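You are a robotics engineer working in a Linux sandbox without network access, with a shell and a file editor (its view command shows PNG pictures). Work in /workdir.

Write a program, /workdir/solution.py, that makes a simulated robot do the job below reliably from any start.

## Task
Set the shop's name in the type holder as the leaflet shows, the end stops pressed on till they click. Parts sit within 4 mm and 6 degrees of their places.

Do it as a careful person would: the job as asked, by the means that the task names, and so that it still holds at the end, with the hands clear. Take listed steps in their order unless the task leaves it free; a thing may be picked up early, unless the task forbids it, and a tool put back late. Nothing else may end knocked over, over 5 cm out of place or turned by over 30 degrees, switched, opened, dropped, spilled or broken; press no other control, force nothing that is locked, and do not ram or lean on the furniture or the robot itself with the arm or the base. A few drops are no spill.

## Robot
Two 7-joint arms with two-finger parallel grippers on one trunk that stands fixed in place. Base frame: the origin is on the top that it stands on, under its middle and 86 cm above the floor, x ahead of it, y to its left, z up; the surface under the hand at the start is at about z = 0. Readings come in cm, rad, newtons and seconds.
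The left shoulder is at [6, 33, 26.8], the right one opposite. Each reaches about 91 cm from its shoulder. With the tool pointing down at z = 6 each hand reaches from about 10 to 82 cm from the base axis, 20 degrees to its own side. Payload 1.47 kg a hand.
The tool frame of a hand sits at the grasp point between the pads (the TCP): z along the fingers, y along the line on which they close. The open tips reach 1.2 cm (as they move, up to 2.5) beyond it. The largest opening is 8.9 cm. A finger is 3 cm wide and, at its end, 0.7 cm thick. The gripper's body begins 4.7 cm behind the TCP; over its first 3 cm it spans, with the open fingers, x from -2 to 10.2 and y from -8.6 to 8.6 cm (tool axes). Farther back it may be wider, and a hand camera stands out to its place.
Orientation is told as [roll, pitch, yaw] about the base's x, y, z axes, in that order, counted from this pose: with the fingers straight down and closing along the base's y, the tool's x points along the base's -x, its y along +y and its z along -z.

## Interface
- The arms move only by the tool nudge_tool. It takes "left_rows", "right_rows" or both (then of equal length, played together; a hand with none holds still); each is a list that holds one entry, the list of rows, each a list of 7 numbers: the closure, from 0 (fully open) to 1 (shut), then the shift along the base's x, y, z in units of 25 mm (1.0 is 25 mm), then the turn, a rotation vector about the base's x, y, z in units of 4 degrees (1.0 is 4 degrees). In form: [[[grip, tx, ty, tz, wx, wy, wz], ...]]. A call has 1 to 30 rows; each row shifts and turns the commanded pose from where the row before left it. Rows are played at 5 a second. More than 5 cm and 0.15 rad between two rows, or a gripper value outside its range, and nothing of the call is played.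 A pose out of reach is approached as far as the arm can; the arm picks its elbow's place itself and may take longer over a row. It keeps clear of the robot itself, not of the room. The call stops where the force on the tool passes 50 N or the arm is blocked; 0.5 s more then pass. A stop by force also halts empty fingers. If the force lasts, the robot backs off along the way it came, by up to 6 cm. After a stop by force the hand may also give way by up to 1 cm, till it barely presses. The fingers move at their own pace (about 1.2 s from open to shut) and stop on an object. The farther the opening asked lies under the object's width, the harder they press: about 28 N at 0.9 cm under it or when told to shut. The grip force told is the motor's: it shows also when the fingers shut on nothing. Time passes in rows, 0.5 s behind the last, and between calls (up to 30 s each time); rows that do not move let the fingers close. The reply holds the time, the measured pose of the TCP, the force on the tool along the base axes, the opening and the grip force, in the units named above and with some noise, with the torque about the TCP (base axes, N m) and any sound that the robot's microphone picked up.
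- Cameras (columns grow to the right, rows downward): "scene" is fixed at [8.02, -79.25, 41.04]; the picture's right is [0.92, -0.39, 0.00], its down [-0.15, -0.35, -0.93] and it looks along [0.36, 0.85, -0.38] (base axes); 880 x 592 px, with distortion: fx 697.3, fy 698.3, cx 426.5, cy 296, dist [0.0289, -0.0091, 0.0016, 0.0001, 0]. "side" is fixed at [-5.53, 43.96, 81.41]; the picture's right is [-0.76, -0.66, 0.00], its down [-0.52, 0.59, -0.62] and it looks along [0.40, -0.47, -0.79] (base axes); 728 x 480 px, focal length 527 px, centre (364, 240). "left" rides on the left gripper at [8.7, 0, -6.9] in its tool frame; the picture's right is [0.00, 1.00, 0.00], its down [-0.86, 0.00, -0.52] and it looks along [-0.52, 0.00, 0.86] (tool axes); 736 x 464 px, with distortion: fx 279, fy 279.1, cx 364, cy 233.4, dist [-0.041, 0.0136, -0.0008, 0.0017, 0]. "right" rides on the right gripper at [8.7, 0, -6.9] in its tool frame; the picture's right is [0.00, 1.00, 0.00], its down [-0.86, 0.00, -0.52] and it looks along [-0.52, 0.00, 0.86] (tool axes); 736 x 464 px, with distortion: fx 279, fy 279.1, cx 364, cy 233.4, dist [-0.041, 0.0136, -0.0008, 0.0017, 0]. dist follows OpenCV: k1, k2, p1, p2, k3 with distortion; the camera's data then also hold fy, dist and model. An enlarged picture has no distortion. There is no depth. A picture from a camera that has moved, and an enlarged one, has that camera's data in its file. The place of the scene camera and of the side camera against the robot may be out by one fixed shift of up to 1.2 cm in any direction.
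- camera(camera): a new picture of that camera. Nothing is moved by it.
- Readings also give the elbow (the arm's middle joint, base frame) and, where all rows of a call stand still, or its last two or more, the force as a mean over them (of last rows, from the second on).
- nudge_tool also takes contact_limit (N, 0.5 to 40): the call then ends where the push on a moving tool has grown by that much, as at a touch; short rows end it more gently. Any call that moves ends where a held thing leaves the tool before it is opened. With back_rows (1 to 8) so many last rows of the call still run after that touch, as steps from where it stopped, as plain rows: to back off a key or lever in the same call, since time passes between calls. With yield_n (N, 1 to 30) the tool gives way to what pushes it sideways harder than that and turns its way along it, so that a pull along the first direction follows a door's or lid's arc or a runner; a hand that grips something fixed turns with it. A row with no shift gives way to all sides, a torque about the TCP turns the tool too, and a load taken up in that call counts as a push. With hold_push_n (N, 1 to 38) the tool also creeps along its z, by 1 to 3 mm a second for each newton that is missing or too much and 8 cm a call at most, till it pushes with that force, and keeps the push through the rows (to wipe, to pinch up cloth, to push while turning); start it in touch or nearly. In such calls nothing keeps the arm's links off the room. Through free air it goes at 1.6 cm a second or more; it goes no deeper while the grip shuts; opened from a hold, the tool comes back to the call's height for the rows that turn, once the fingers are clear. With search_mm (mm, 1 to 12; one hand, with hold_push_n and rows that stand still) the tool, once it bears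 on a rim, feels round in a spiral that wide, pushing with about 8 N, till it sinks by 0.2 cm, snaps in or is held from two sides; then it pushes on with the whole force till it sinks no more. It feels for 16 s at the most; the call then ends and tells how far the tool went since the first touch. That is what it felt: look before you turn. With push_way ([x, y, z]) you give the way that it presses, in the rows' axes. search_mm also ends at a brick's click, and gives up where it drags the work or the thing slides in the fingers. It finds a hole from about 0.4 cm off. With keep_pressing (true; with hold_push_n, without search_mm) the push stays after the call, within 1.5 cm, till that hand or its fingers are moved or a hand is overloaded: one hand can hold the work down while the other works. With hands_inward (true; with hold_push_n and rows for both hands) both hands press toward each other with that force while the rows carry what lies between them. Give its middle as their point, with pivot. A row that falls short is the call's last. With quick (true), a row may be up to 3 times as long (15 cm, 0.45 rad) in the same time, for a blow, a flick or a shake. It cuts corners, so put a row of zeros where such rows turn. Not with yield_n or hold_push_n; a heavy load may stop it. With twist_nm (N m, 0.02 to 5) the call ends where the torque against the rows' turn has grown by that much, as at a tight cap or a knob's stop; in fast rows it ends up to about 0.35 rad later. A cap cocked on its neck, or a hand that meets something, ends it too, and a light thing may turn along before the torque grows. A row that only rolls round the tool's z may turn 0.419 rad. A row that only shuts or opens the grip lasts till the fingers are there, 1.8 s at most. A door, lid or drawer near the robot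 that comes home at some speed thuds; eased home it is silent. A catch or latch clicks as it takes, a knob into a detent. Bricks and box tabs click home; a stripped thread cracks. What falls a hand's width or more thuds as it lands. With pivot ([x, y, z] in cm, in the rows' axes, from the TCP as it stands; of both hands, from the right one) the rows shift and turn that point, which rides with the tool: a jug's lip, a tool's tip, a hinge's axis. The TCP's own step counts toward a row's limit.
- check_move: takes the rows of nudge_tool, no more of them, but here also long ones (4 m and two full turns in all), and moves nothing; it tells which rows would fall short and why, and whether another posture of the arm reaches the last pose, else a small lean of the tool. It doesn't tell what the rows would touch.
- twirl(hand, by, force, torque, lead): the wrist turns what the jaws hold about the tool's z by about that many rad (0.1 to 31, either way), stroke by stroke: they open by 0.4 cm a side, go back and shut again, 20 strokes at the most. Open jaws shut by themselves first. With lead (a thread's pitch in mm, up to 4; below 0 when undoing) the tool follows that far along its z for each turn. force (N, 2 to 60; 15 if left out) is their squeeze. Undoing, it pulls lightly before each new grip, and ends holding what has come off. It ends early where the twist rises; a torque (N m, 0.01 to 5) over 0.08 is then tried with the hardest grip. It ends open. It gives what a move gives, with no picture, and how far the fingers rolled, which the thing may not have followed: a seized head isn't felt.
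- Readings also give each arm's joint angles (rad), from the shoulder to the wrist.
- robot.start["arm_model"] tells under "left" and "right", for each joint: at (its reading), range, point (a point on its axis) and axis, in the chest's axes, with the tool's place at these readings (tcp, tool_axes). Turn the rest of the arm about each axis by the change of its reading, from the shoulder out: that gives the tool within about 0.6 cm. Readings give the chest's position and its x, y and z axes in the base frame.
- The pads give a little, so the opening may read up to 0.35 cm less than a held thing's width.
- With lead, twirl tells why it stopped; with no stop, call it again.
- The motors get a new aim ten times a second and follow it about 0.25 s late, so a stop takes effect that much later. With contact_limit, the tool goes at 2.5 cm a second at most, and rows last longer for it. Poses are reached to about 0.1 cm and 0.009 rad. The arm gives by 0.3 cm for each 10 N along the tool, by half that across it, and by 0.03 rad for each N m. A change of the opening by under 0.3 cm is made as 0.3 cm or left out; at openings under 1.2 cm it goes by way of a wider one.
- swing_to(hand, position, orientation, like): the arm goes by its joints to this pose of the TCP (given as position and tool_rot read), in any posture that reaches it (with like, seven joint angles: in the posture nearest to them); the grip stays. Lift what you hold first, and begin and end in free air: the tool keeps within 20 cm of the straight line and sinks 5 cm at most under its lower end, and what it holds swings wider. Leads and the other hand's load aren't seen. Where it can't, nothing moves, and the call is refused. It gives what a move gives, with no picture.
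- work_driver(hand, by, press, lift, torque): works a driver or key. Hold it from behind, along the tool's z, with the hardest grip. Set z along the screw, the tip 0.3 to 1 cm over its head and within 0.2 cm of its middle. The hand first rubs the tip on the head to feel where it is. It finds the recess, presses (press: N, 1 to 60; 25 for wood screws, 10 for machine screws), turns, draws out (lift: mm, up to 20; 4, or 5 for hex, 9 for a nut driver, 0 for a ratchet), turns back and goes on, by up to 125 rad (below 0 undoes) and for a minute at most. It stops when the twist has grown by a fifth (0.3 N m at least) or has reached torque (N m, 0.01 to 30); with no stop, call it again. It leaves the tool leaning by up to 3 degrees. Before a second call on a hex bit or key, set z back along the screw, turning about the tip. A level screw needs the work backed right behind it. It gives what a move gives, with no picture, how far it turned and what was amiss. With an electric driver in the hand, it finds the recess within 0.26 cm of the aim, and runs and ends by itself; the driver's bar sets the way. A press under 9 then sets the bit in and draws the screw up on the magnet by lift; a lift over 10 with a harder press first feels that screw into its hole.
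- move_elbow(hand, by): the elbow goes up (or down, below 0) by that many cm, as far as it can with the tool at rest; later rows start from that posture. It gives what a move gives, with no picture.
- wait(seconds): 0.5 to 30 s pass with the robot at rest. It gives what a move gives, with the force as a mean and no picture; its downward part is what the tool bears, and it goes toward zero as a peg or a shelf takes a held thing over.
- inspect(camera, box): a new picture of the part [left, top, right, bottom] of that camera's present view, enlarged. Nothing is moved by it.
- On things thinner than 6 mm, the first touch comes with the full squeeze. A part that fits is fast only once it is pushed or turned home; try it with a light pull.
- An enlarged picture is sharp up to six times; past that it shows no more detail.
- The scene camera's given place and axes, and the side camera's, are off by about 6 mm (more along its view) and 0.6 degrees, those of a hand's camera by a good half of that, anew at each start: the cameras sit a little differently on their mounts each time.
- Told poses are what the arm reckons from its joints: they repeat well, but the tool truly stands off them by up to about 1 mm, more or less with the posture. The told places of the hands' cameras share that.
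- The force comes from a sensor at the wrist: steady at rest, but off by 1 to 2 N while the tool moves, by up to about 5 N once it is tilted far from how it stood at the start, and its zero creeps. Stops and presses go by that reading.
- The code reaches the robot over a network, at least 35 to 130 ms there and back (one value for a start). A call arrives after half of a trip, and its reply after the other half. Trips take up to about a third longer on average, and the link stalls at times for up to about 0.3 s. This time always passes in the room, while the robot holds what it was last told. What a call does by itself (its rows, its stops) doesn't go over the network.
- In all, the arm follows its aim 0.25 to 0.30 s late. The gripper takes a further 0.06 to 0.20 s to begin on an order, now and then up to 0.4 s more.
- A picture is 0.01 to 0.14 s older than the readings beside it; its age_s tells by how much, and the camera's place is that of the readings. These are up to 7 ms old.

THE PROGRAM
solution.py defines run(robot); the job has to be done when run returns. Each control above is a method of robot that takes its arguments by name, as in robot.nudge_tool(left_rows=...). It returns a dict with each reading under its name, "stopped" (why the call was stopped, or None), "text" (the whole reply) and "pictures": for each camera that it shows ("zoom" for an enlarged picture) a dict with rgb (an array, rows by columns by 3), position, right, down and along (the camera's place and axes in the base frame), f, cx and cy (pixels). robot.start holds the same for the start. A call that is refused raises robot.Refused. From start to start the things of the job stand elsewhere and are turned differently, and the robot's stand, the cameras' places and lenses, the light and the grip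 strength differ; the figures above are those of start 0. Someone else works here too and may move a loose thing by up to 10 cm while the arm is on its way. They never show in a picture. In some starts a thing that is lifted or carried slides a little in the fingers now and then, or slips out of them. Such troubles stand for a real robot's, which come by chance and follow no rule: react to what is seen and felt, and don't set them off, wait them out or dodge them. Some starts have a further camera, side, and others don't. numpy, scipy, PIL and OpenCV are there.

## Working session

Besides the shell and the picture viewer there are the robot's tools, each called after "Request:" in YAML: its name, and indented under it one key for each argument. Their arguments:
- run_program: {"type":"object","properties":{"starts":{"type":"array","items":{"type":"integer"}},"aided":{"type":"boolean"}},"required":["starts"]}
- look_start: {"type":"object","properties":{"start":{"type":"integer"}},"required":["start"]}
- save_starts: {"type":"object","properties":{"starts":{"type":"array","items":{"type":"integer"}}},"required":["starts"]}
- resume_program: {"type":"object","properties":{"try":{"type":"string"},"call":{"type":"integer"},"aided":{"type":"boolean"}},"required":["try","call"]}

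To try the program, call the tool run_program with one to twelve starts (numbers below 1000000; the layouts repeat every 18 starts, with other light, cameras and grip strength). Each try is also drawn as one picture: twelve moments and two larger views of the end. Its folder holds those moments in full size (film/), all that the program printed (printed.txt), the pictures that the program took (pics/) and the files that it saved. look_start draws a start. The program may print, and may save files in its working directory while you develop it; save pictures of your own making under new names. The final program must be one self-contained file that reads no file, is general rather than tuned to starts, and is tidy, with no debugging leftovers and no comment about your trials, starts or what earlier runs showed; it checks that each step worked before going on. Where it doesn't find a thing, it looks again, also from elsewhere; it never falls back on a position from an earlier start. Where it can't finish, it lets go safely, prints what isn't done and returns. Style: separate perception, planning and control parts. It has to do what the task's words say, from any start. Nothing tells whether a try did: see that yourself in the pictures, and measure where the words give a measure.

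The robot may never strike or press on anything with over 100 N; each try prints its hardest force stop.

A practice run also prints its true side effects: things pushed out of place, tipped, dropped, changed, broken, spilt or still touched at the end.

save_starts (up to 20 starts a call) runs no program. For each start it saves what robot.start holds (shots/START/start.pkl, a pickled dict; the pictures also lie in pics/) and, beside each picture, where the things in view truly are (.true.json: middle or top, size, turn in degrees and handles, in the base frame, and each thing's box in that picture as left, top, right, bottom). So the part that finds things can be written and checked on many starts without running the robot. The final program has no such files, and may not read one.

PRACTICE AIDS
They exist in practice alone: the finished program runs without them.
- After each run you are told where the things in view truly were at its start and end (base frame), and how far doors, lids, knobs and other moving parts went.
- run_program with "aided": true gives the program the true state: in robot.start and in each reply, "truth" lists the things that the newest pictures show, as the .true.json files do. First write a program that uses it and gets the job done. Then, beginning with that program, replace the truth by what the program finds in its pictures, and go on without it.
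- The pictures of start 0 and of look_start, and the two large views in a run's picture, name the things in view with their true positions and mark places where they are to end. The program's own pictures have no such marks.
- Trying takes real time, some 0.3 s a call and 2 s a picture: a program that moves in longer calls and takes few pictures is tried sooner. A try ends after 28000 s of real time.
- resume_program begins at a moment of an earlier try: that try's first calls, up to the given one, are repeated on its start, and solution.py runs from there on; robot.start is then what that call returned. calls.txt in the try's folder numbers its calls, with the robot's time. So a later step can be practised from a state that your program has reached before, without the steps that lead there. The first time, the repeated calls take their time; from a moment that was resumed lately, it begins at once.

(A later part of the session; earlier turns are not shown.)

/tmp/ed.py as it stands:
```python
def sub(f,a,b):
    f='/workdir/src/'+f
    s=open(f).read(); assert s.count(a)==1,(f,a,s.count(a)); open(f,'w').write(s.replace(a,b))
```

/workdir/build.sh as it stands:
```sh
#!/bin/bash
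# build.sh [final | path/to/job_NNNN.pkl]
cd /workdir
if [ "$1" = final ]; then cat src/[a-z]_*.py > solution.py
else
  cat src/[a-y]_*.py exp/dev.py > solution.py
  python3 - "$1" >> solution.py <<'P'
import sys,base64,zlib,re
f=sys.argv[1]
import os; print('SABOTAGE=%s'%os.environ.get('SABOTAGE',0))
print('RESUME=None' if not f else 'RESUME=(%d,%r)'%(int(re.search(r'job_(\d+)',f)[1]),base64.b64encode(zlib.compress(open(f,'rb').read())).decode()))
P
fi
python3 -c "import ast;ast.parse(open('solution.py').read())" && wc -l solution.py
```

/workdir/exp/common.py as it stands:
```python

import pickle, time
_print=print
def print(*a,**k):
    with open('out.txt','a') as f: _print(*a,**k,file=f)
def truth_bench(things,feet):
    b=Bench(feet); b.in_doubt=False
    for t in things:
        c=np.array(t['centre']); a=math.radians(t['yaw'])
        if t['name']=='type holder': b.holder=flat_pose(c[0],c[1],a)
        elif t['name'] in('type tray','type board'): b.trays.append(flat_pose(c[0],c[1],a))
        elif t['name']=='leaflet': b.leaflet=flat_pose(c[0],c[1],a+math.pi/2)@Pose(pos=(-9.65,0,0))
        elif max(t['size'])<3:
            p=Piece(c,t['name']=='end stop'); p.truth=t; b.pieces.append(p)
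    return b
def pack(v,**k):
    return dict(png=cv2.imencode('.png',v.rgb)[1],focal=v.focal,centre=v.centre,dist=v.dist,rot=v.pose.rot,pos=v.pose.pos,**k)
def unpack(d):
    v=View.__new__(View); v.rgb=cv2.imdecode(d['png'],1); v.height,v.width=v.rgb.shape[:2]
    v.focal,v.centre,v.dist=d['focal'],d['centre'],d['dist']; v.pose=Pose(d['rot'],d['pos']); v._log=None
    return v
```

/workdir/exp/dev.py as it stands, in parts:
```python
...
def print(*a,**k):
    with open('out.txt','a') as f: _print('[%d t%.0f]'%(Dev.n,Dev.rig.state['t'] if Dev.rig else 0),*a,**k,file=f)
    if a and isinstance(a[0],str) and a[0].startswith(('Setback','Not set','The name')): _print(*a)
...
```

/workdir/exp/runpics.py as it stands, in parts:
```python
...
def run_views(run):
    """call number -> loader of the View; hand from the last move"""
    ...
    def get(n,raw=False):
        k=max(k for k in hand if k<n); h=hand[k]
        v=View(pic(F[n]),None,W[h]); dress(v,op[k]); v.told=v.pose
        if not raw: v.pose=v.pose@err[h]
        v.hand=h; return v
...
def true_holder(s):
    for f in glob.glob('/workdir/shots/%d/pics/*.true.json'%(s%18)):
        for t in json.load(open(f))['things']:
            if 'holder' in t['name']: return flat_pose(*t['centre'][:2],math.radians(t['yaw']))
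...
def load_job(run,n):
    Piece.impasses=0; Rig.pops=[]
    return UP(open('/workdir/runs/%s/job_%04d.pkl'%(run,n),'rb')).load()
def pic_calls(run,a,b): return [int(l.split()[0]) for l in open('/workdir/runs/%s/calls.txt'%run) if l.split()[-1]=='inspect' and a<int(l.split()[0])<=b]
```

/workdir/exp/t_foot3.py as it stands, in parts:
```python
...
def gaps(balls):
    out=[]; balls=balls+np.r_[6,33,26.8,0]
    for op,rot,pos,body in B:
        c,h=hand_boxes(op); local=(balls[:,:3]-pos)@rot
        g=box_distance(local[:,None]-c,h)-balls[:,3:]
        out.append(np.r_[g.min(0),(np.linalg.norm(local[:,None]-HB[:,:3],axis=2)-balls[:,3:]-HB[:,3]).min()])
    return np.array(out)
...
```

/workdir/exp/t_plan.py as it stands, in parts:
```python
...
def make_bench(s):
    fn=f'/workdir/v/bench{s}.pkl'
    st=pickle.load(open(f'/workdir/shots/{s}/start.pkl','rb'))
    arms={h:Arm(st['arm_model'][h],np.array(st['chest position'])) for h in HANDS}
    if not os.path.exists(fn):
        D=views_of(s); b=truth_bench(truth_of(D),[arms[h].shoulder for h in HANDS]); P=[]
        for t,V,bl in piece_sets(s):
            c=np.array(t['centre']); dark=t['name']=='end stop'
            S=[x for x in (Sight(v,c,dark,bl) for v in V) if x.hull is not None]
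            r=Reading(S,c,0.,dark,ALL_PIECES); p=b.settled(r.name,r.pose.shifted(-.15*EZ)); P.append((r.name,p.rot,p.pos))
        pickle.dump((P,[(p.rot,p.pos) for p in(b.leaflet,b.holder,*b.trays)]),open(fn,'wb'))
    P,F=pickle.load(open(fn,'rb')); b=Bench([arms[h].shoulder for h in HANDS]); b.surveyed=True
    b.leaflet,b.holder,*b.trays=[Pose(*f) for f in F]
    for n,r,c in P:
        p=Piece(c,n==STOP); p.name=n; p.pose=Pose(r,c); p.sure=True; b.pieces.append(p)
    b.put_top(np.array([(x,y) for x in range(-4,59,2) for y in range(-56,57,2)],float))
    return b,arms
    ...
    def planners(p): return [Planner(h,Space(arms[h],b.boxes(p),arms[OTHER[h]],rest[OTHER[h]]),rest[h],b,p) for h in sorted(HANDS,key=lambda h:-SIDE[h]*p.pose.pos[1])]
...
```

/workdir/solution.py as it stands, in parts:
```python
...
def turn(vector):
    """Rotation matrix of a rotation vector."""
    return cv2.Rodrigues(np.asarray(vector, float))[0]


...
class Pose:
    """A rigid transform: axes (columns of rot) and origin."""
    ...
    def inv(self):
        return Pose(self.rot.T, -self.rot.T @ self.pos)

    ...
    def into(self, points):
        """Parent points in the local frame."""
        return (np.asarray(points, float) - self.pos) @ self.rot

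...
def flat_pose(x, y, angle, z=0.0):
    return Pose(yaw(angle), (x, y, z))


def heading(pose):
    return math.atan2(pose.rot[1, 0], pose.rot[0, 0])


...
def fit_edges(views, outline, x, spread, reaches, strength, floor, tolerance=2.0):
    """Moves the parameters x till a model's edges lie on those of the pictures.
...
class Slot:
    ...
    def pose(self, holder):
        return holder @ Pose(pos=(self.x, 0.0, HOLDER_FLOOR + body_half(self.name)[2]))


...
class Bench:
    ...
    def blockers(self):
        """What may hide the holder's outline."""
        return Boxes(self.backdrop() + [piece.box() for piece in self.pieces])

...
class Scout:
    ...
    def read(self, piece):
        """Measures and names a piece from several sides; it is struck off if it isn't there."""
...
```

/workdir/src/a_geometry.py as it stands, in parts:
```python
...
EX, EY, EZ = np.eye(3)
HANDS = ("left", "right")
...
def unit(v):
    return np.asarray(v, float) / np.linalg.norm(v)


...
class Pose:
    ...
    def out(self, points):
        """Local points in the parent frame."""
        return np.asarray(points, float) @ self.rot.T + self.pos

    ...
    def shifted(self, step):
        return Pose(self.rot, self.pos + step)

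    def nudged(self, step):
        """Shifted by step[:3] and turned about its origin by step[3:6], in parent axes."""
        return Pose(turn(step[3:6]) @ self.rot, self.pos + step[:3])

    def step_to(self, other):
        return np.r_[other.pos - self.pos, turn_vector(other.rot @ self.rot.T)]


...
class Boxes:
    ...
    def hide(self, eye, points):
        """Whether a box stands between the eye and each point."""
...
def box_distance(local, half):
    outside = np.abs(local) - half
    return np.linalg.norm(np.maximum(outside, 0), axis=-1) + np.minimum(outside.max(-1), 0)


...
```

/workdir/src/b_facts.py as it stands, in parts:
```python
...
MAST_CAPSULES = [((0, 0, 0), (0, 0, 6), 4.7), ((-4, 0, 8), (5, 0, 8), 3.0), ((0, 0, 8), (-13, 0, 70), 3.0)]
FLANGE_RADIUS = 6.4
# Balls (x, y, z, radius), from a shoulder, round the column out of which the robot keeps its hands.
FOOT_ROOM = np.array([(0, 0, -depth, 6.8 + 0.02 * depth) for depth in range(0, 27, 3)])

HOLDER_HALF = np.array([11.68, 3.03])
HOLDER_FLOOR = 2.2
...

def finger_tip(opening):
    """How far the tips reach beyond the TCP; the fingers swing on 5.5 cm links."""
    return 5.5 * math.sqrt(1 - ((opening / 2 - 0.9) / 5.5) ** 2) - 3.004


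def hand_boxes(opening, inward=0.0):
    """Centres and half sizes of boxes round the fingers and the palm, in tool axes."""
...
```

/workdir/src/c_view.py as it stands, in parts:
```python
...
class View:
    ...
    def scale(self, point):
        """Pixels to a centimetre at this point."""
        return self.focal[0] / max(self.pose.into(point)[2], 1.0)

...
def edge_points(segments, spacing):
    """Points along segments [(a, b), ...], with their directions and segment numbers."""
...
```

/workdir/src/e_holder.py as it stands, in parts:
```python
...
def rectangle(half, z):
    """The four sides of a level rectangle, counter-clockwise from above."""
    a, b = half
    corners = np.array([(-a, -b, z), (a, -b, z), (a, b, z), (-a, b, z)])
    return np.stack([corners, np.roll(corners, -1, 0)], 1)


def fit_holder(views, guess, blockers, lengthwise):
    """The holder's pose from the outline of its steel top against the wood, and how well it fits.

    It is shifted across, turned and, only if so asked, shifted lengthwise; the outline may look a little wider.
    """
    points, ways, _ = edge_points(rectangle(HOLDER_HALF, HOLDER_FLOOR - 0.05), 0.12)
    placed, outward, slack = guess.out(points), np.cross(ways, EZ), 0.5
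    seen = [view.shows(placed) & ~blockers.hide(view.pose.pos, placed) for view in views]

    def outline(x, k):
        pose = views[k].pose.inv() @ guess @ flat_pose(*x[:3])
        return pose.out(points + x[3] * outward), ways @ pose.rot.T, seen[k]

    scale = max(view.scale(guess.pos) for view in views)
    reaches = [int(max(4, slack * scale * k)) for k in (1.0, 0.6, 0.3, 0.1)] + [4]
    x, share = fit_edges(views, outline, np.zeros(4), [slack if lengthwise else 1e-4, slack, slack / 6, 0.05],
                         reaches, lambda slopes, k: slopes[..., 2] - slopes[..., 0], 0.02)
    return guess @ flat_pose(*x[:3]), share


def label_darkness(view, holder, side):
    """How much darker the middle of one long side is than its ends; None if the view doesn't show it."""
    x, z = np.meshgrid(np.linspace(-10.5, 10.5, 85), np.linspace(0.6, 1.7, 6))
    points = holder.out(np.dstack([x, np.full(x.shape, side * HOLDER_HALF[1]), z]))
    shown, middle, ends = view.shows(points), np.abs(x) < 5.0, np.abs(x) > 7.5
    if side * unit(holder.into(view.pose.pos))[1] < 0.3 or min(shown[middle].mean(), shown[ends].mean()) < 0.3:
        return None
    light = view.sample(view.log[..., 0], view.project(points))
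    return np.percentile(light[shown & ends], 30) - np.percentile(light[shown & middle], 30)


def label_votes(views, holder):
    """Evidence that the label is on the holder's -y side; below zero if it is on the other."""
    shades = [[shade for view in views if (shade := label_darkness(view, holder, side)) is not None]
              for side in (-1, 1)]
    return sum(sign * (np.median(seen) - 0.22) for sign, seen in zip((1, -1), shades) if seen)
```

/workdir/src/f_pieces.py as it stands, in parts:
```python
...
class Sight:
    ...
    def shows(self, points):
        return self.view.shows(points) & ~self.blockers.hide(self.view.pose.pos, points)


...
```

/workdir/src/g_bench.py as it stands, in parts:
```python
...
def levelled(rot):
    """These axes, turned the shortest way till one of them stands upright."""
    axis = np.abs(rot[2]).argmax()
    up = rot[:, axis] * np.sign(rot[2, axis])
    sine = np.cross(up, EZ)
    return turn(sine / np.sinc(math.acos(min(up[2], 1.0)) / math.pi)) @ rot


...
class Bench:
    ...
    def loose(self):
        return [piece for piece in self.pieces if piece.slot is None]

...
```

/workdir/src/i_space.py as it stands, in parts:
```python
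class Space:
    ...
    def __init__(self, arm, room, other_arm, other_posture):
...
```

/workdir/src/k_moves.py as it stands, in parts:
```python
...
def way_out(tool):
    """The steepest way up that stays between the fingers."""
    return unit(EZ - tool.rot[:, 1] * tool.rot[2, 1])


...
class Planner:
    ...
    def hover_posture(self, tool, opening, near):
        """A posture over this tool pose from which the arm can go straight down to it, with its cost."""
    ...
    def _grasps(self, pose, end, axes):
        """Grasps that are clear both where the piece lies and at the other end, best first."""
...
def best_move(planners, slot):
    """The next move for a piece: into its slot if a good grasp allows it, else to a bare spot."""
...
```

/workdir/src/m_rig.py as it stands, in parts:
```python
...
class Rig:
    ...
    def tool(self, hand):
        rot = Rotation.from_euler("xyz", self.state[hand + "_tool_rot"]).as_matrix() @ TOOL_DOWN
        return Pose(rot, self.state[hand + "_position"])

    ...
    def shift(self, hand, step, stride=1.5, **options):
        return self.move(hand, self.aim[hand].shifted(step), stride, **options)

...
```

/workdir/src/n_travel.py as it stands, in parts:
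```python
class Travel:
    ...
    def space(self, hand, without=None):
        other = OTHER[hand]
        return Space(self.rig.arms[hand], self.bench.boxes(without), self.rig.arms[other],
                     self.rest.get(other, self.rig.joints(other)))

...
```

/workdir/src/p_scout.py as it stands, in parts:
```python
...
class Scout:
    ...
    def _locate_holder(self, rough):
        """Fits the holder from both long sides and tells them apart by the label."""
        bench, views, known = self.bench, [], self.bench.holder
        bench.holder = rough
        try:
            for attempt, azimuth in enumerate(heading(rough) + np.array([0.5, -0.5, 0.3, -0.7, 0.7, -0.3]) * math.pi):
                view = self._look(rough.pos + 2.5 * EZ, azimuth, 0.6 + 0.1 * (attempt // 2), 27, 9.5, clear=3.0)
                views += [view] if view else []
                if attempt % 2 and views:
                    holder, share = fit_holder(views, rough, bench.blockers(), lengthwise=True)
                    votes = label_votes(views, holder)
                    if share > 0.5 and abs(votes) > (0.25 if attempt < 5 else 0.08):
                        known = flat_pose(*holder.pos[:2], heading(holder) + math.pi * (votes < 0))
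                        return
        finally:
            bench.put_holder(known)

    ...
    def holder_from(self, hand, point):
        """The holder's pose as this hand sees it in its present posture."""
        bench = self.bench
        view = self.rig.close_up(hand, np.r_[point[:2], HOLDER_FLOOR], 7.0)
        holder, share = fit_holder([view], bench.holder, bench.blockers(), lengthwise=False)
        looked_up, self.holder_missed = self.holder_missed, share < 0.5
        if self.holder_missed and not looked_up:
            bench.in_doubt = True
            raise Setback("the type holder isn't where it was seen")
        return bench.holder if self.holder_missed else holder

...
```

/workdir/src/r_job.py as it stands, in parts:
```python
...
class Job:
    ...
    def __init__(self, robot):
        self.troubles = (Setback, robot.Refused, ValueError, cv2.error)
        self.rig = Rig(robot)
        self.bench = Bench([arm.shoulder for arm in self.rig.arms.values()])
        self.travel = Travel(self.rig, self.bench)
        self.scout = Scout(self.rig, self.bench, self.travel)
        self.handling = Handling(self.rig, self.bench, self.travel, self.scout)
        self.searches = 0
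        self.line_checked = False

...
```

View /workdir/v/a.png

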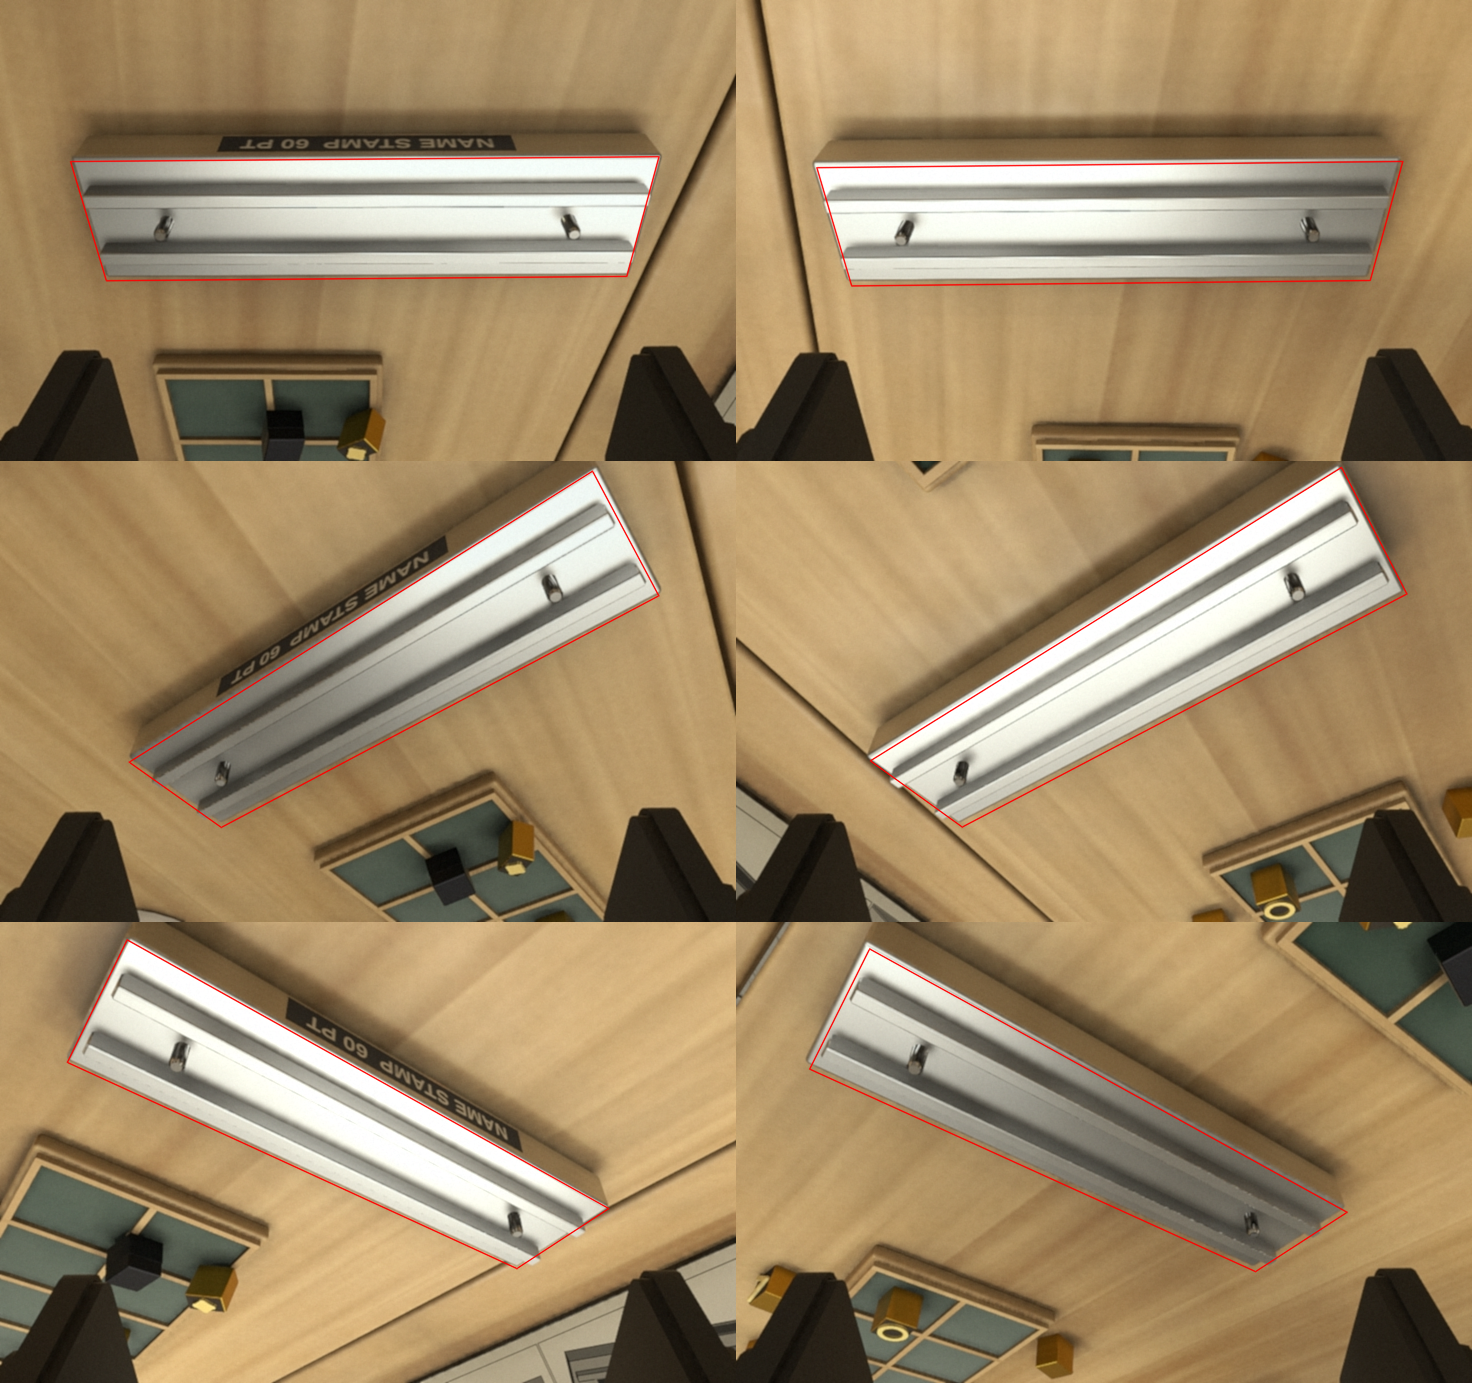

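```bash
cd /workdir && cat /tmp/ed.py && diff solution.py v/solution_024.py && echo "solution.py = 024" && cat > exp/t_h2.py <<'P'
exec(open('/workdir/exp/runpics.py').read())
rows=[]
for d in sorted(glob.glob('runs/02[136]_start*')+glob.glob('runs/018*')):
    run=d[5:]; s=int(run.split('start')[1]); get,L,err=run_views(run)
    n=next(int(l[1:].split()[0]) for l in L if 'holder share' in l); views=[get(k) for k in pic_calls(run,n-6,n)[-2:]]
    H=true_holder(s); job=load_job(run,int(sorted(glob.glob(d+'/job_*.pkl'))[0][-8:-4]))
    h,share=fit_holder(views,H@flat_pose(.15,-.1,.01),job.bench.blockers(),True)
    e=H.into(h.pos)[:2]; rows.append((*np.abs(e),share)); print(run,e.round(2),'%.1f'%math.degrees(heading(H.inv()@h)),'%.2f'%share)
print(np.mean(rows,0),np.max(rows,0),np.min(rows,0))
P
python3 exp/t_h2.py > /tmp/h_old.txt; python3 - <<'P'
exec(open('/tmp/ed.py').read())
sub('src/e_holder.py','''    It is shifted across, turned and, only if so asked, shifted lengthwise; the outline may look a little wider.
''','''    It is shifted across, turned and, only if so asked, shifted lengthwise; the outline may look a little wider.
    Of several views, each may point a little off.
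''')
sub('src/e_holder.py','''        pose = views[k].pose.inv() @ guess @ flat_pose(*x[:3])
''','''        pose = Pose(turn((*x[4 + 2 * k:][:2], 0.0))) @ views[k].pose.inv() @ guess @ flat_pose(*x[:3])
''')
sub('src/e_holder.py','''    x, share = fit_edges(views, outline, np.zeros(4), [slack if lengthwise else 1e-4, slack, slack / 6, 0.05],
                         reaches, lambda slopes, k: slopes[..., 2] - slopes[..., 0], 0.02)
''','''    spread = [slack if lengthwise else 1e-4, slack, slack / 6, 0.05] + [0.003 if views[1:] else 1e-6] * 2 * len(views)
    x, share = fit_edges(views, outline, np.zeros(len(spread)), spread, reaches,
                         lambda slopes, k: slopes[..., 2] - slopes[..., 0], 0.02)
''')
P
python3 exp/t_h2.py > /tmp/h_new.txt; paste /tmp/h_old.txt /tmp/h_new.txt | column -t -s$'\t'
```

```text
def sub(f,a,b):
    f='/workdir/src/'+f
    s=open(f).read(); assert s.count(a)==1,(f,a,s.count(a)); open(f,'w').write(s.replace(a,b))
solution.py = 024Traceback (most recent call last):
  File "<stdin>", line 2, in <module>
  File "<string>", line 3, in sub
FileNotFoundError: [Errno 2] No such file or directory: '/workdir/src/src/e_holder.py'
bash: column: command not found
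```

```bash
cd /workdir && python3 - <<'P'
exec(open('/tmp/ed.py').read())
sub('e_holder.py','''    It is shifted across, turned and, only if so asked, shifted lengthwise; the outline may look a little wider.
''','''    It is shifted across, turned and, only if so asked, shifted lengthwise; the outline may look a little wider.
    Of several views, each may point a little off.
''')
sub('e_holder.py','''        pose = views[k].pose.inv() @ guess @ flat_pose(*x[:3])
''','''        pose = Pose(turn((*x[4 + 2 * k:][:2], 0.0))) @ views[k].pose.inv() @ guess @ flat_pose(*x[:3])
''')
sub('e_holder.py','''    x, share = fit_edges(views, outline, np.zeros(4), [slack if lengthwise else 1e-4, slack, slack / 6, 0.05],
                         reaches, lambda slopes, k: slopes[..., 2] - slopes[..., 0], 0.02)
''','''    spread = [slack if lengthwise else 1e-4, slack, slack / 6, 0.05] + [0.003 if views[1:] else 1e-6] * 2 * len(views)
    x, share = fit_edges(views, outline, np.zeros(len(spread)), spread, reaches,
                         lambda slopes, k: slopes[..., 2] - slopes[..., 0], 0.02)
''')
P
python3 exp/t_h2.py > /tmp/h_new.txt; paste /tmp/h_old.txt /tmp/h_new.txt
```

```text
018_start2 [-0.06 -0.02] 0.1 0.61	018_start2 [-0.09 -0.04] -0.5 1.00
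018_start3 [-0.05 -0.06] 0.3 1.00	018_start3 [-0.1  -0.06] 0.3 1.00
018_start4 [0.09 0.08] -0.2 0.91	018_start4 [0.18 0.09] -0.3 1.00
018_start5 [ 0.08 -0.06] -0.4 1.00	018_start5 [ 0.11 -0.04] -0.4 1.00
018_start6 [0.05 0.05] 0.5 0.99	018_start6 [0.11 0.07] 0.5 1.00
018_start7 [-0.17 -0.04] -0.2 0.81	018_start7 [-0.24 -0.06] -0.2 1.00
021_start10 [-0.02 -0.04] -0.6 0.99	021_start10 [-0.02 -0.03] -0.6 1.00
021_start11 [0.01 0.05] -0.1 0.66	021_start11 [-0.06  0.06] -0.1 0.98
021_start12 [ 0.08 -0.03] -0.1 1.00	021_start12 [ 0.22 -0.04] -0.1 1.00
021_start13 [0.06 0.01] 0.0 0.98	021_start13 [ 0.09 -0.03] 0.0 0.97
021_start14 [-0.02 -0.  ] 0.0 0.89	021_start14 [-0.11 -0.03] -0.2 1.00
021_start15 [-0.   -0.03] 0.4 0.60	021_start15 [ 0.14 -0.01] 0.4 0.98
021_start16 [-0.11  0.01] 0.3 0.92	021_start16 [-0.18 -0.06] 0.3 1.00
021_start17 [0.02 0.01] 0.0 0.94	021_start17 [0.06 0.05] 0.0 0.99
021_start8 [ 0.09 -0.09] -0.1 0.58	021_start8 [-0.   -0.18] -0.0 1.00
021_start9 [ 0.09 -0.08] 0.1 0.60	021_start9 [ 0.19 -0.04] 0.0 1.00
023_start18 [-0.08 -0.04] -0.5 0.60	023_start18 [-0.13  0.11] -0.4 1.00
023_start19 [0.04 0.12] -0.5 0.99	023_start19 [0.1  0.08] -0.5 1.00
023_start20 [ 0.07 -0.07] -0.6 0.83	023_start20 [0.1  0.02] -0.6 1.00
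023_start21 [0.07 0.  ] 0.3 0.59	023_start21 [ 0.1  -0.07] 0.3 0.98
023_start26 [-0.06 -0.1 ] -0.0 0.99	023_start26 [-0.14 -0.08] -0.0 1.00
023_start28 [-0.05 -0.06] 0.5 0.52	023_start28 [-0.09 -0.03] -0.5 1.00
026_start114 [0.01 0.06] 0.4 0.97	026_start114 [0.02 0.11] 0.4 1.00
026_start115 [0.07 0.06] -0.3 0.95	026_start115 [0.1  0.03] -0.3 1.00
026_start128 [ 0.   -0.05] -0.4 1.00	026_start128 [-0.15 -0.01] -0.4 1.00
026_start133 [-0.09 -0.17] -0.3 0.59	026_start133 [-0.1   0.01] -0.2 1.00
[0.06  0.054 0.827] [0.173 0.171 1.   ] [0.002 0.001 0.516]	[0.113 0.055 0.997] [0.241 0.181 1.   ] [0.001 0.005 0.971]
```

```bash
cd /workdir && python3 - <<'P'
exec(open('/tmp/ed.py').read())
s=open('src/e_holder.py').read()
a=s.index('def fit_holder('); b=s.index('def label_darkness')
new='''def fit_holder(view, guess, blockers, lengthwise):
    """The holder's pose from the outline of its steel top against the wood, and how well it fits.

    It is shifted across, turned and, only if so asked, shifted lengthwise; the outline may look a little wider.
    """
    points, ways, _ = edge_points(rectangle(HOLDER_HALF, HOLDER_FLOOR - 0.05), 0.12)
    placed, outward, slack = guess.out(points), np.cross(ways, EZ), 0.5
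    seen = view.shows(placed) & ~blockers.hide(view.pose.pos, placed)

    def outline(x, _):
        pose = view.pose.inv() @ guess @ flat_pose(*x[:3])
        return pose.out(points + x[3] * outward), ways @ pose.rot.T, seen

    reaches = [int(max(4, slack * view.scale(guess.pos) * k)) for k in (1.0, 0.6, 0.3, 0.1)] + [4]
    x, share = fit_edges([view], outline, np.zeros(4), [slack if lengthwise else 1e-4, slack, slack / 6, 0.05],
                         reaches, lambda slopes, k: slopes[..., 2] - slopes[..., 0], 0.02)
    return guess @ flat_pose(*x[:3]), share


def fit_holder_all_round(views, guess, blockers):
    """The holder's pose as the mean of what these views show, in which their errors cancel; None if too few fit."""
    fits = [fit_holder(view, guess, blockers, lengthwise=True) for view in views]
    steps = [guess.step_to(pose) for pose, share in fits if share > 0.5]
    return guess.nudged(np.mean(steps, axis=0)) if 2 * len(steps) > len(views) else None


'''
open('src/e_holder.py','w').write(s[:a]+new+s[b:])
sub('p_scout.py','''                if attempt % 2 and views:
                    holder, share = fit_holder(views, rough, bench.blockers(), lengthwise=True)
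                    votes = label_votes(views, holder)
                    if share > 0.5 and abs(votes) > (0.25 if attempt < 5 else 0.08):
''','''                if attempt % 2 and (holder := fit_holder_all_round(views, rough, bench.blockers())):
                    votes = label_votes(views, holder)
                    if abs(votes) > (0.25 if attempt < 5 else 0.08):
''')
sub('p_scout.py','fit_holder([view], bench.holder','fit_holder(view, bench.holder')
s=open('exp/t_h2.py').read()
s=s.replace("h,share=fit_holder(views,H@flat_pose(.15,-.1,.01),job.bench.blockers(),True)","G=H@flat_pose(.15,-.1,.01); h=fit_holder_all_round(views,G,job.bench.blockers()); F=[fit_holder(v,G,job.bench.blockers(),True) for v in views]; share=min(f[1] for f in F)")
s=s.replace("'%.2f'%share)","'%.2f'%share,[H.into(f[0].pos)[:2].round(2).tolist() for f in F])")
open('exp/t_h2.py','w').write(s)
P
python3 exp/t_h2.py > /tmp/h_new.txt; paste /tmp/h_old.txt /tmp/h_new.txt
```

```text
018_start2 [-0.06 -0.02] 0.1 0.61	018_start2 [-0.06 -0.03] -0.5 1.00 [[-0.1, 0.07], [-0.02, -0.13]]
018_start3 [-0.05 -0.06] 0.3 1.00	018_start3 [-0.04 -0.06] 0.3 1.00 [[-0.03, -0.05], [-0.06, -0.07]]
018_start4 [0.09 0.08] -0.2 0.91	018_start4 [0.09 0.09] -0.3 1.00 [[0.12, 0.16], [0.06, 0.03]]
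018_start5 [ 0.08 -0.06] -0.4 1.00	018_start5 [ 0.08 -0.07] -0.4 1.00 [[0.07, -0.06], [0.08, -0.07]]
018_start6 [0.05 0.05] 0.5 0.99	018_start6 [0.04 0.05] 0.5 1.00 [[0.03, -0.0], [0.06, 0.1]]
018_start7 [-0.17 -0.04] -0.2 0.81	018_start7 [-0.18 -0.04] -0.2 1.00 [[-0.16, -0.11], [-0.2, 0.03]]
021_start10 [-0.02 -0.04] -0.6 0.99	021_start10 [-0.03 -0.04] -0.6 1.00 [[-0.07, -0.05], [0.01, -0.03]]
021_start11 [0.01 0.05] -0.1 0.66	021_start11 [0.03 0.05] -0.1 0.98 [[0.04, -0.02], [0.01, 0.13]]
021_start12 [ 0.08 -0.03] -0.1 1.00	021_start12 [ 0.08 -0.03] -0.1 1.00 [[0.11, -0.05], [0.06, -0.02]]
021_start13 [0.06 0.01] 0.0 0.98	021_start13 [0.05 0.02] 0.0 0.96 [[0.02, 0.04], [0.09, -0.0]]
021_start14 [-0.02 -0.  ] 0.0 0.89	021_start14 [-0.02 -0.02] -0.2 1.00 [[-0.03, -0.09], [-0.0, 0.05]]
021_start15 [-0.   -0.03] 0.4 0.60	021_start15 [0.  0.1] 0.4 0.96 [[0.01, 0.23], [-0.01, -0.03]]
021_start16 [-0.11  0.01] 0.3 0.92	021_start16 [-0.1  -0.01] 0.3 1.00 [[-0.12, -0.06], [-0.08, 0.05]]
021_start17 [0.02 0.01] 0.0 0.94	021_start17 [ 0.03 -0.01] 0.0 0.99 [[0.07, -0.06], [-0.01, 0.03]]
021_start8 [ 0.09 -0.09] -0.1 0.58	021_start8 [ 0.08 -0.28] -0.0 1.00 [[0.07, -0.47], [0.09, -0.09]]
021_start9 [ 0.09 -0.08] 0.1 0.60	021_start9 [0.09 0.  ] 0.0 0.98 [[0.1, 0.1], [0.08, -0.09]]
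023_start18 [-0.08 -0.04] -0.5 0.60	023_start18 [-0.08  0.1 ] -0.4 0.99 [[-0.08, -0.04], [-0.08, 0.24]]
023_start19 [0.04 0.12] -0.5 0.99	023_start19 [0.04 0.13] -0.5 1.00 [[0.01, 0.16], [0.07, 0.1]]
023_start20 [ 0.07 -0.07] -0.6 0.83	023_start20 [ 0.07 -0.05] -0.6 1.00 [[0.06, -0.11], [0.08, 0.0]]
023_start21 [0.07 0.  ] 0.3 0.59	023_start21 [ 0.08 -0.16] 0.3 0.98 [[0.1, -0.32], [0.06, 0.0]]
023_start26 [-0.06 -0.1 ] -0.0 0.99	023_start26 [-0.07 -0.1 ] -0.0 1.00 [[-0.04, -0.09], [-0.1, -0.1]]
023_start28 [-0.05 -0.06] 0.5 0.52	023_start28 [-0.05 -0.05] -0.5 1.00 [[-0.05, 0.09], [-0.06, -0.2]]
026_start114 [0.01 0.06] 0.4 0.97	026_start114 [-0.    0.06] 0.4 1.00 [[-0.04, 0.04], [0.03, 0.08]]
026_start115 [0.07 0.06] -0.3 0.95	026_start115 [0.09 0.06] -0.3 1.00 [[0.14, 0.07], [0.03, 0.04]]
026_start128 [ 0.   -0.05] -0.4 1.00	026_start128 [ 0.01 -0.04] -0.4 1.00 [[-0.01, -0.03], [0.03, -0.06]]
026_start133 [-0.09 -0.17] -0.3 0.59	026_start133 [-0.1   0.05] -0.2 1.00 [[-0.06, -0.17], [-0.13, 0.26]]
[0.06  0.054 0.827] [0.173 0.171 1.   ] [0.002 0.001 0.516]	[0.061 0.065 0.993] [0.178 0.281 1.   ] [0.002 0.003 0.957]
```

```bash
cd /workdir && grep -n "feet\|FOOT_ROOM\|way_out" src/*.py exp/dev.py exp/common.py exp/t_plan.py | cut -c1-170
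```

```text
src/b_facts.py:34:FOOT_ROOM = np.array([(0, 0, -depth, 6.8 + 0.02 * depth) for depth in range(0, 27, 3)])
src/g_bench.py:74:    def __init__(self, feet):
src/g_bench.py:75:        self.feet = feet
src/g_bench.py:100:        for foot in self.feet:
src/i_space.py:19:        self.barred = np.vstack([self.fixed, *(FOOT_ROOM + np.r_[owner.shoulder, 0.0] for owner in (arm, other_arm))])
src/k_moves.py:40:def way_out(tool):
src/k_moves.py:173:        lift = way_out(tool) * HOVER
src/n_travel.py:75:        """Draws a hand that stands cramped up and away from the nearer of the arms' feet."""
src/n_travel.py:77:        away = min(((place - foot) * (1, 1, 0) for foot in self.bench.feet), key=np.linalg.norm)
src/q_handling.py:55:        up = way_out(tool)
src/q_handling.py:89:        up, closing = way_out(tool), tool.rot[:, 1]
src/q_handling.py:103:        rig.shift(hand, way_out(rig.tool(hand)) * HOVER, 0.8)
src/q_handling.py:227:            rig.shift(hand, way_out(rig.tool(hand)) * (8.0 - self._pose().pos[2]), 0.8)
exp/common.py:6:def truth_bench(things,feet):
exp/common.py:7:    b=Bench(feet); b.in_doubt=False
```

```bash
cd /workdir && python3 - <<'P'
exec(open('/tmp/ed.py').read())
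sub('b_facts.py','''FLANGE_RADIUS = 6.4
# Balls (x, y, z, radius), from a shoulder, round the column out of which the robot keeps its hands.
FOOT_ROOM = np.array([(0, 0, -depth, 6.8 + 0.02 * depth) for depth in range(0, 27, 3)])
''','''FEET = np.array([(6.0, 33.0, 0.0), (6.0, -33.0, 0.0)])
FLANGE_RADIUS = 6.4
# Balls (x, y, z, radius), from a foot, round the column out of which the robot keeps its hands; it bulges forward.
FOOT_ROOM = np.array([(1.6, 0, 5.6, 6.3), (0, 0, 2.8, 6.3), *((0, 0, z + 0.8, 6.9) for z in range(8, 27, 3))])
''')
sub('b_facts.py','''def finger_tip(opening):''','''def from_foot(place):
    """The level way to a place from the nearer of the arms' feet."""
    return min((place - FEET) * (1, 1, 0), key=np.linalg.norm)


def finger_tip(opening):''')
sub('g_bench.py','''    def __init__(self, feet):
        self.feet = feet
''','''    def __init__(self):
''')
sub('g_bench.py','for foot in self.feet:','for foot in FEET:')
sub('i_space.py','*(FOOT_ROOM + np.r_[owner.shoulder, 0.0] for owner in (arm, other_arm))','*(FOOT_ROOM + np.r_[foot, 0.0] for foot in FEET)')
sub('k_moves.py','''    """The steepest way up that stays between the fingers."""
    return unit(EZ - tool.rot[:, 1] * tool.rot[2, 1])
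''','''    """The way up that stays between the fingers: the steepest, or close to a foot one that leans away from it."""
    away, closing = from_foot(tool.pos), tool.rot[:, 1]
    way = EZ + 0.35 * unit(away) * (np.linalg.norm(away) < 13.5)
    return unit(way - closing * (closing @ way))
''')
sub('n_travel.py','''        away = min(((place - foot) * (1, 1, 0) for foot in self.bench.feet), key=np.linalg.norm)
        self.rig.shift(hand, 2.5 * EZ + 2.0 * unit(away) * (place[0] < 35), contact_limit=6)''','''        self.rig.shift(hand, 2.5 * EZ + 2.0 * unit(from_foot(place)) * (place[0] < 35), contact_limit=6)''')
sub('r_job.py','Bench([arm.shoulder for arm in self.rig.arms.values()])','Bench()')
s=open('exp/common.py').read().replace('b=Bench(feet)','b=Bench()'); open('exp/common.py','w').write(s)
s=open('exp/t_plan.py').read().replace('b=Bench([arms[h].shoulder for h in HANDS]);','b=Bench();'); open('exp/t_plan.py','w').write(s)
P
cat > exp/t_v3.py <<'P'
exec(open('/workdir/exp/runpics.py').read())
TRUE=np.array([(1.58,0,5.6,6.71),(.37,0,14.2,6.64)])
done=set()
for d in sorted(glob.glob('runs/021_start*')+glob.glob('runs/018*')+glob.glob('runs/016*')):
    run=d[5:]; job=load_job(run,int(sorted(glob.glob(d+'/job_*.pkl'))[0][-8:-4])); b=job.bench
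    for p in b.loose():
        r=np.linalg.norm(from_foot(p.pose.pos))
        if r>13 or p.name in 'NT': continue
        slot=next(s for s in b.slots if s.name==p.name); t0=time.time(); m=best_move(job.planners(p),slot)
        if m is None: print(run,p.name,p.pose.pos.round(1),'r %.1f'%r,'NO MOVE'); continue
        t=p.pose@m.grasp.pose; c,hh=hand_boxes(m.grasp.opening); up=way_out(t); foot=t.pos*(1,1,0)-from_foot(t.pos)
        true=min(box_distance(t.shifted(k*up).into(ball[:3]+foot)-c,hh).min()-ball[3] for k in np.arange(0,6,.5) for ball in TRUE)
        print(run,p.name,p.pose.pos.round(1),'r %.1f'%r,m.hand,'slot' if m.slot else 'stage','cost %.1f tilt %.0f'%(m.grasp.cost,np.degrees(np.arccos(-t.rot[2,2]))),'up',up.round(2),'true gap %.2f'%true,'%.0fs'%(time.time()-t0))
P
python3 exp/t_v3.py
```

```text
018_start2 E [ 11.3 -41.8   0.8] r 10.3 right stage cost 4.8 tilt 37 up [ 0.07 -0.31  0.95] true gap 1.92 2s
018_start2 R [ 14.6 -37.4   2.3] r 9.6 right slot cost 1.7 tilt 21 up [ 0.33 -0.11  0.94] true gap 0.62 2s
018_start2 diamond [12.7 23.4  1. ] r 11.7 left stage cost 3.2 tilt 45 up [0.21 0.   0.98] true gap 0.54 7s
018_start2 end stop [ 12.8 -22.8   1. ] r 12.3 right stage cost 2.1 tilt 45 up [ 0.17 -0.02  0.98] true gap 0.75 7s
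018_start3 O [17.5 32.2  1.5] r 11.5 left stage cost 3.1 tilt 39 up [0.29 0.1  0.95] true gap 0.66 6s
018_start4 end stop [ 12.4 -26.1   1.6] r 9.4 right stage cost 3.4 tilt 39 up [-0.23  0.58  0.78] true gap 0.53 5s
018_start4 E [13.  22.7  1. ] r 12.4 left stage cost 3.4 tilt 8 up [ 0.11 -0.3   0.95] true gap 1.07 4s
018_start5 L [18.1 32.6  0.7] r 12.1 left stage cost 2.3 tilt 15 up [0.31 0.08 0.95] true gap 1.18 2s
018_start6 V [16.1 33.5  0.9] r 10.1 NO MOVE
018_start6 diamond [ 15.4 -37.4   0.6] r 10.4 right stage cost 4.6 tilt 23 up [ 0.31 -0.1   0.94] true gap 0.87 2s
021_start15 R [ 18.3 -32.4   1.5] r 12.3 right stage cost 2.3 tilt 7 up [0.31 0.09 0.95] true gap 0.95 3s
021_start8 R [ 16.7 -26.    0.8] r 12.8 right stage cost 0.8 tilt 15 up [0.3  0.12 0.95] true gap 2.40 2s
021_start8 diamond [17.  37.8  1.1] r 12.0 left stage cost 0.3 tilt 15 up [ 0.27 -0.06  0.96] true gap 0.82 2s
```

```bash
cd /workdir && cat > exp/t_v2.py <<'P'
exec(open('/workdir/exp/runpics.py').read())
for run,n in (('026_start114',388),('018_start6',322)):
  job=load_job(run,n); b=job.bench
  for R,C in ((6.1,6.8),(6.0,6.8),(5.9,6.8),(6.0,6.5)):
    FOOT_ROOM=np.array([(1.6,0,5.6,R),(0,0,2.8,6.3),*((0,0,z+.8,C) for z in range(8,27,3))])
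    p=min((p for p in b.loose() if p.name=='V'),key=lambda p:p.pose.pos[0]); p.failed_picks=[]
    pl=job.planners(p)[0]; pose=p.pose
    rest=Pose(levelled(pose.rot),EZ*.93); G=pl._grasps(pose,(rest,functools.partial(pl._rate_bare,rest)),range(3)); print(R,C,pose.pos,len(G))
    for g in G[:4]:
        t=pose@g.pose; h=pl.hover_posture(t,g.opening,pl.near); c,hh=hand_boxes(g.opening)
        true=min(box_distance(t.shifted(k*way_out(t)).into(np.array([7.58,33,5.6]))-c,hh).min() for k in np.arange(0,6,.5))-6.71
        print('    ax%d op%.1f cost %.1f z'%(g.axis,g.opening,g.cost),t.rot[:,2].round(2),'x',t.rot[:,0].round(2),t.pos.round(2),'OK' if h else 'no','true gap %.2f'%true,'room %.2f'%pl.space.room.gaps(t.rot[None],t.pos[None],*hand_boxes(g.opening),1)[0])
P
python3 exp/t_v2.py
```

```text
6.1 6.8 [16.154 33.468  0.925] 6
    ax1 op2.8 cost 4.6 z [-0.36  0.13 -0.92] x [ 0.87 -0.3  -0.38] [16.57 33.32  3.6 ] OK true gap 0.19 room 0.00
    ax1 op2.8 cost 5.5 z [-0.47  0.16 -0.87] x [ 0.82 -0.29 -0.5 ] [16.88 33.21  3.75] no true gap 0.17 room 0.00
    ax1 op3.3 cost 7.7 z [-0.67  0.23 -0.71] x [-0.67  0.23  0.71] [17.42 33.03  3.76] OK true gap 0.22 room 0.00
    ax1 op2.8 cost 7.7 z [-0.67  0.23 -0.71] x [-0.67  0.23  0.71] [17.46 33.01  3.78] OK true gap 0.27 room 0.00
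6.0 6.8 [16.154 33.468  0.925] 8
    ax1 op3.3 cost 3.3 z [-0.36  0.13 -0.92] x [ 0.87 -0.3  -0.38] [16.49 33.35  3.59] OK true gap 0.09 room 0.00
    ax1 op2.8 cost 3.5 z [-0.36  0.13 -0.92] x [ 0.87 -0.3  -0.38] [16.53 33.34  3.64] OK true gap 0.15 room 0.00
    ax1 op3.3 cost 4.6 z [-0.47  0.16 -0.87] x [ 0.82 -0.29 -0.5 ] [16.82 33.24  3.76] no true gap 0.08 room 0.00
    ax1 op2.8 cost 4.8 z [-0.47  0.16 -0.87] x [ 0.82 -0.29 -0.5 ] [16.88 33.22  3.79] no true gap 0.16 room 0.00
5.9 6.8 [16.154 33.468  0.925] 8
    ax1 op3.3 cost 2.3 z [-0.36  0.13 -0.92] x [ 0.87 -0.3  -0.38] [16.45 33.37  3.64] OK true gap 0.03 room 0.00
    ax1 op2.8 cost 3.3 z [-0.36  0.13 -0.92] x [ 0.87 -0.3  -0.38] [16.5  33.35  3.68] OK true gap 0.11 room 0.00
    ax1 op3.3 cost 3.6 z [-0.47  0.16 -0.87] x [ 0.82 -0.29 -0.5 ] [16.77 33.25  3.79] no true gap 0.02 room 0.00
    ax1 op2.8 cost 4.6 z [-0.47  0.16 -0.87] x [ 0.82 -0.29 -0.5 ] [16.81 33.24  3.79] OK true gap 0.09 room 0.00
6.0 6.5 [16.154 33.468  0.925] 8
    ax1 op3.3 cost 3.3 z [-0.36  0.13 -0.92] x [ 0.87 -0.3  -0.38] [16.49 33.35  3.59] OK true gap 0.09 room 0.00
    ax1 op2.8 cost 3.5 z [-0.36  0.13 -0.92] x [ 0.87 -0.3  -0.38] [16.53 33.34  3.64] OK true gap 0.15 room 0.00
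    ax1 op3.3 cost 4.6 z [-0.47  0.16 -0.87] x [ 0.82 -0.29 -0.5 ] [16.82 33.24  3.76] no true gap 0.08 room 0.00
    ax1 op2.8 cost 4.8 z [-0.47  0.16 -0.87] x [ 0.82 -0.29 -0.5 ] [16.88 33.22  3.79] no true gap 0.16 room 0.00
6.1 6.8 [16.068 33.463  0.925] 1
    ax1 op2.8 cost 9.6 z [-0.75  0.26 -0.61] x [-0.58  0.2   0.79] [17.58 32.94  3.73] OK true gap 0.25 room 0.00
6.0 6.8 [16.068 33.463  0.925] 5
    ax1 op2.8 cost 5.2 z [-0.36  0.12 -0.92] x [ 0.87 -0.3  -0.38] [16.39 33.35  3.55] OK true gap 0.05 room 0.00
    ax1 op2.8 cost 5.9 z [-0.47  0.16 -0.87] x [ 0.82 -0.28 -0.5 ] [16.71 33.24  3.72] no true gap 0.03 room 0.00
    ax1 op3.3 cost 8.1 z [-0.75  0.26 -0.61] x [-0.58  0.2   0.79] [17.48 32.98  3.7 ] OK true gap 0.15 room 0.00
    ax1 op2.8 cost 8.2 z [-0.67  0.23 -0.71] x [-0.67  0.23  0.71] [17.31 33.04  3.73] OK true gap 0.15 room 0.00
5.9 6.8 [16.068 33.463  0.925] 8
    ax1 op2.8 cost 4.2 z [-0.36  0.12 -0.92] x [ 0.87 -0.3  -0.38] [16.4  33.35  3.62] OK true gap 0.03 room 0.00
    ax1 op3.3 cost 4.2 z [-0.36  0.12 -0.92] x [ 0.87 -0.3  -0.38] [16.33 33.37  3.54] OK true gap -0.04 room 0.00
    ax1 op3.3 cost 4.9 z [-0.47  0.16 -0.87] x [ 0.82 -0.28 -0.5 ] [16.63 33.27  3.72] no true gap -0.07 room 0.00
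    ax1 op2.8 cost 5.2 z [-0.47  0.16 -0.87] x [ 0.82 -0.28 -0.5 ] [16.66 33.26  3.75] no true gap -0.03 room 0.00
6.0 6.5 [16.068 33.463  0.925] 5
    ax1 op2.8 cost 5.2 z [-0.36  0.12 -0.92] x [ 0.87 -0.3  -0.38] [16.39 33.35  3.55] OK true gap 0.05 room 0.00
    ax1 op2.8 cost 5.9 z [-0.47  0.16 -0.87] x [ 0.82 -0.28 -0.5 ] [16.71 33.24  3.72] no true gap 0.03 room 0.00
    ax1 op3.3 cost 8.1 z [-0.75  0.26 -0.61] x [-0.58  0.2   0.79] [17.48 32.98  3.7 ] OK true gap 0.15 room 0.00
    ax1 op2.8 cost 8.2 z [-0.67  0.23 -0.71] x [-0.67  0.23  0.71] [17.31 33.04  3.73] OK true gap 0.15 room 0.00
```

```bash
cd /workdir && python3 - <<'P'
exec(open('/tmp/ed.py').read())
sub('b_facts.py','[(1.6, 0, 5.6, 6.3), (0, 0, 2.8, 6.3), *((0, 0, z + 0.8, 6.9) for z in range(8, 27, 3))]','[(1.6, 0, 5.6, 6.0), (0, 0, 2.8, 6.3), *((0, 0, z + 0.8, 6.85) for z in range(8, 27, 3))]')
P
python3 exp/t_v3.py & (OMP_NUM_THREADS=1 python3 exp/t_plan.py "range(12)"); wait; ./build.sh
```

```text
0 (18, 0) 30
018_start2 E [ 11.3 -41.8   0.8] r 10.3 right stage cost 4.8 tilt 37 up [ 0.07 -0.31  0.95] true gap 1.92 2s
018_start2 R [ 14.6 -37.4   2.3] r 9.6 right slot cost 2.3 tilt 28 up [ 0.33 -0.11  0.94] true gap 0.36 2s
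018_start2 diamond [12.7 23.4  1. ] r 11.7 left stage cost 2.8 tilt 45 up [0.2  0.   0.98] true gap 0.37 7s
018_start2 end stop [ 12.8 -22.8   1. ] r 12.3 right stage cost 1.6 tilt 38 up [ 0.17 -0.02  0.99] true gap 0.43 7s
018_start3 O [17.5 32.2  1.5] r 11.5 left stage cost 3.0 tilt 39 up [0.29 0.1  0.95] true gap 0.62 6s
018_start4 end stop [ 12.4 -26.1   1.6] r 9.4 right stage cost 2.8 tilt 39 up [-0.23  0.58  0.78] true gap 0.28 5s
018_start4 E [13.  22.7  1. ] r 12.4 left stage cost 3.2 tilt 8 up [ 0.11 -0.3   0.95] true gap 1.03 5s
018_start5 L [18.1 32.6  0.7] r 12.1 left stage cost 2.3 tilt 15 up [0.31 0.08 0.95] true gap 1.17 2s
018_start6 V [16.1 33.5  0.9] r 10.1 left stage cost 5.2 tilt 23 up [ 0.29 -0.1   0.95] true gap 0.05 2s
018_start6 diamond [ 15.4 -37.4   0.6] r 10.4 right stage cost 4.6 tilt 23 up [ 0.31 -0.1   0.94] true gap 0.87 2s
021_start15 R [ 18.3 -32.4   1.5] r 12.3 right stage cost 2.2 tilt 7 up [0.31 0.09 0.95] true gap 0.89 4s
021_start8 R [ 16.7 -26.    0.8] r 12.8 right stage cost 0.8 tilt 8 up [0.3  0.12 0.95] true gap 1.19 2s
021_start8 diamond [17.  37.8  1.1] r 12.0 left stage cost 0.2 tilt 15 up [ 0.27 -0.06  0.96] true gap 0.74 2s
1 (20, 0) 41
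2 (20, 0) 43
3 (17, 0) 38
4 (20, 0) 30
5 (19, 0) 36
  V        left  [16. 33.  1.] up[-1.  0.  0.] -> (array([32., 46.,  1.]), array([-1.,  0.,  0.])) ax1 op3.3 cost 8.4 tilt 53/52 legs 1 1 1.9s 
6 (19, 0) 30
7 (15, 0) 27
  E        left  [18. 21.  1.] up[ 1. -0. -0.] -> (array([40., 28.,  1.]), array([ 0., -0.,  1.])) ax1 op3.3 cost 3.0 tilt 60/13 legs 3 None 9.9s 
8 (17, 0) 40
9 (17, 0) 25
10 (20, 0) 36
11 (14, 0) 33
2594 solution.py
```

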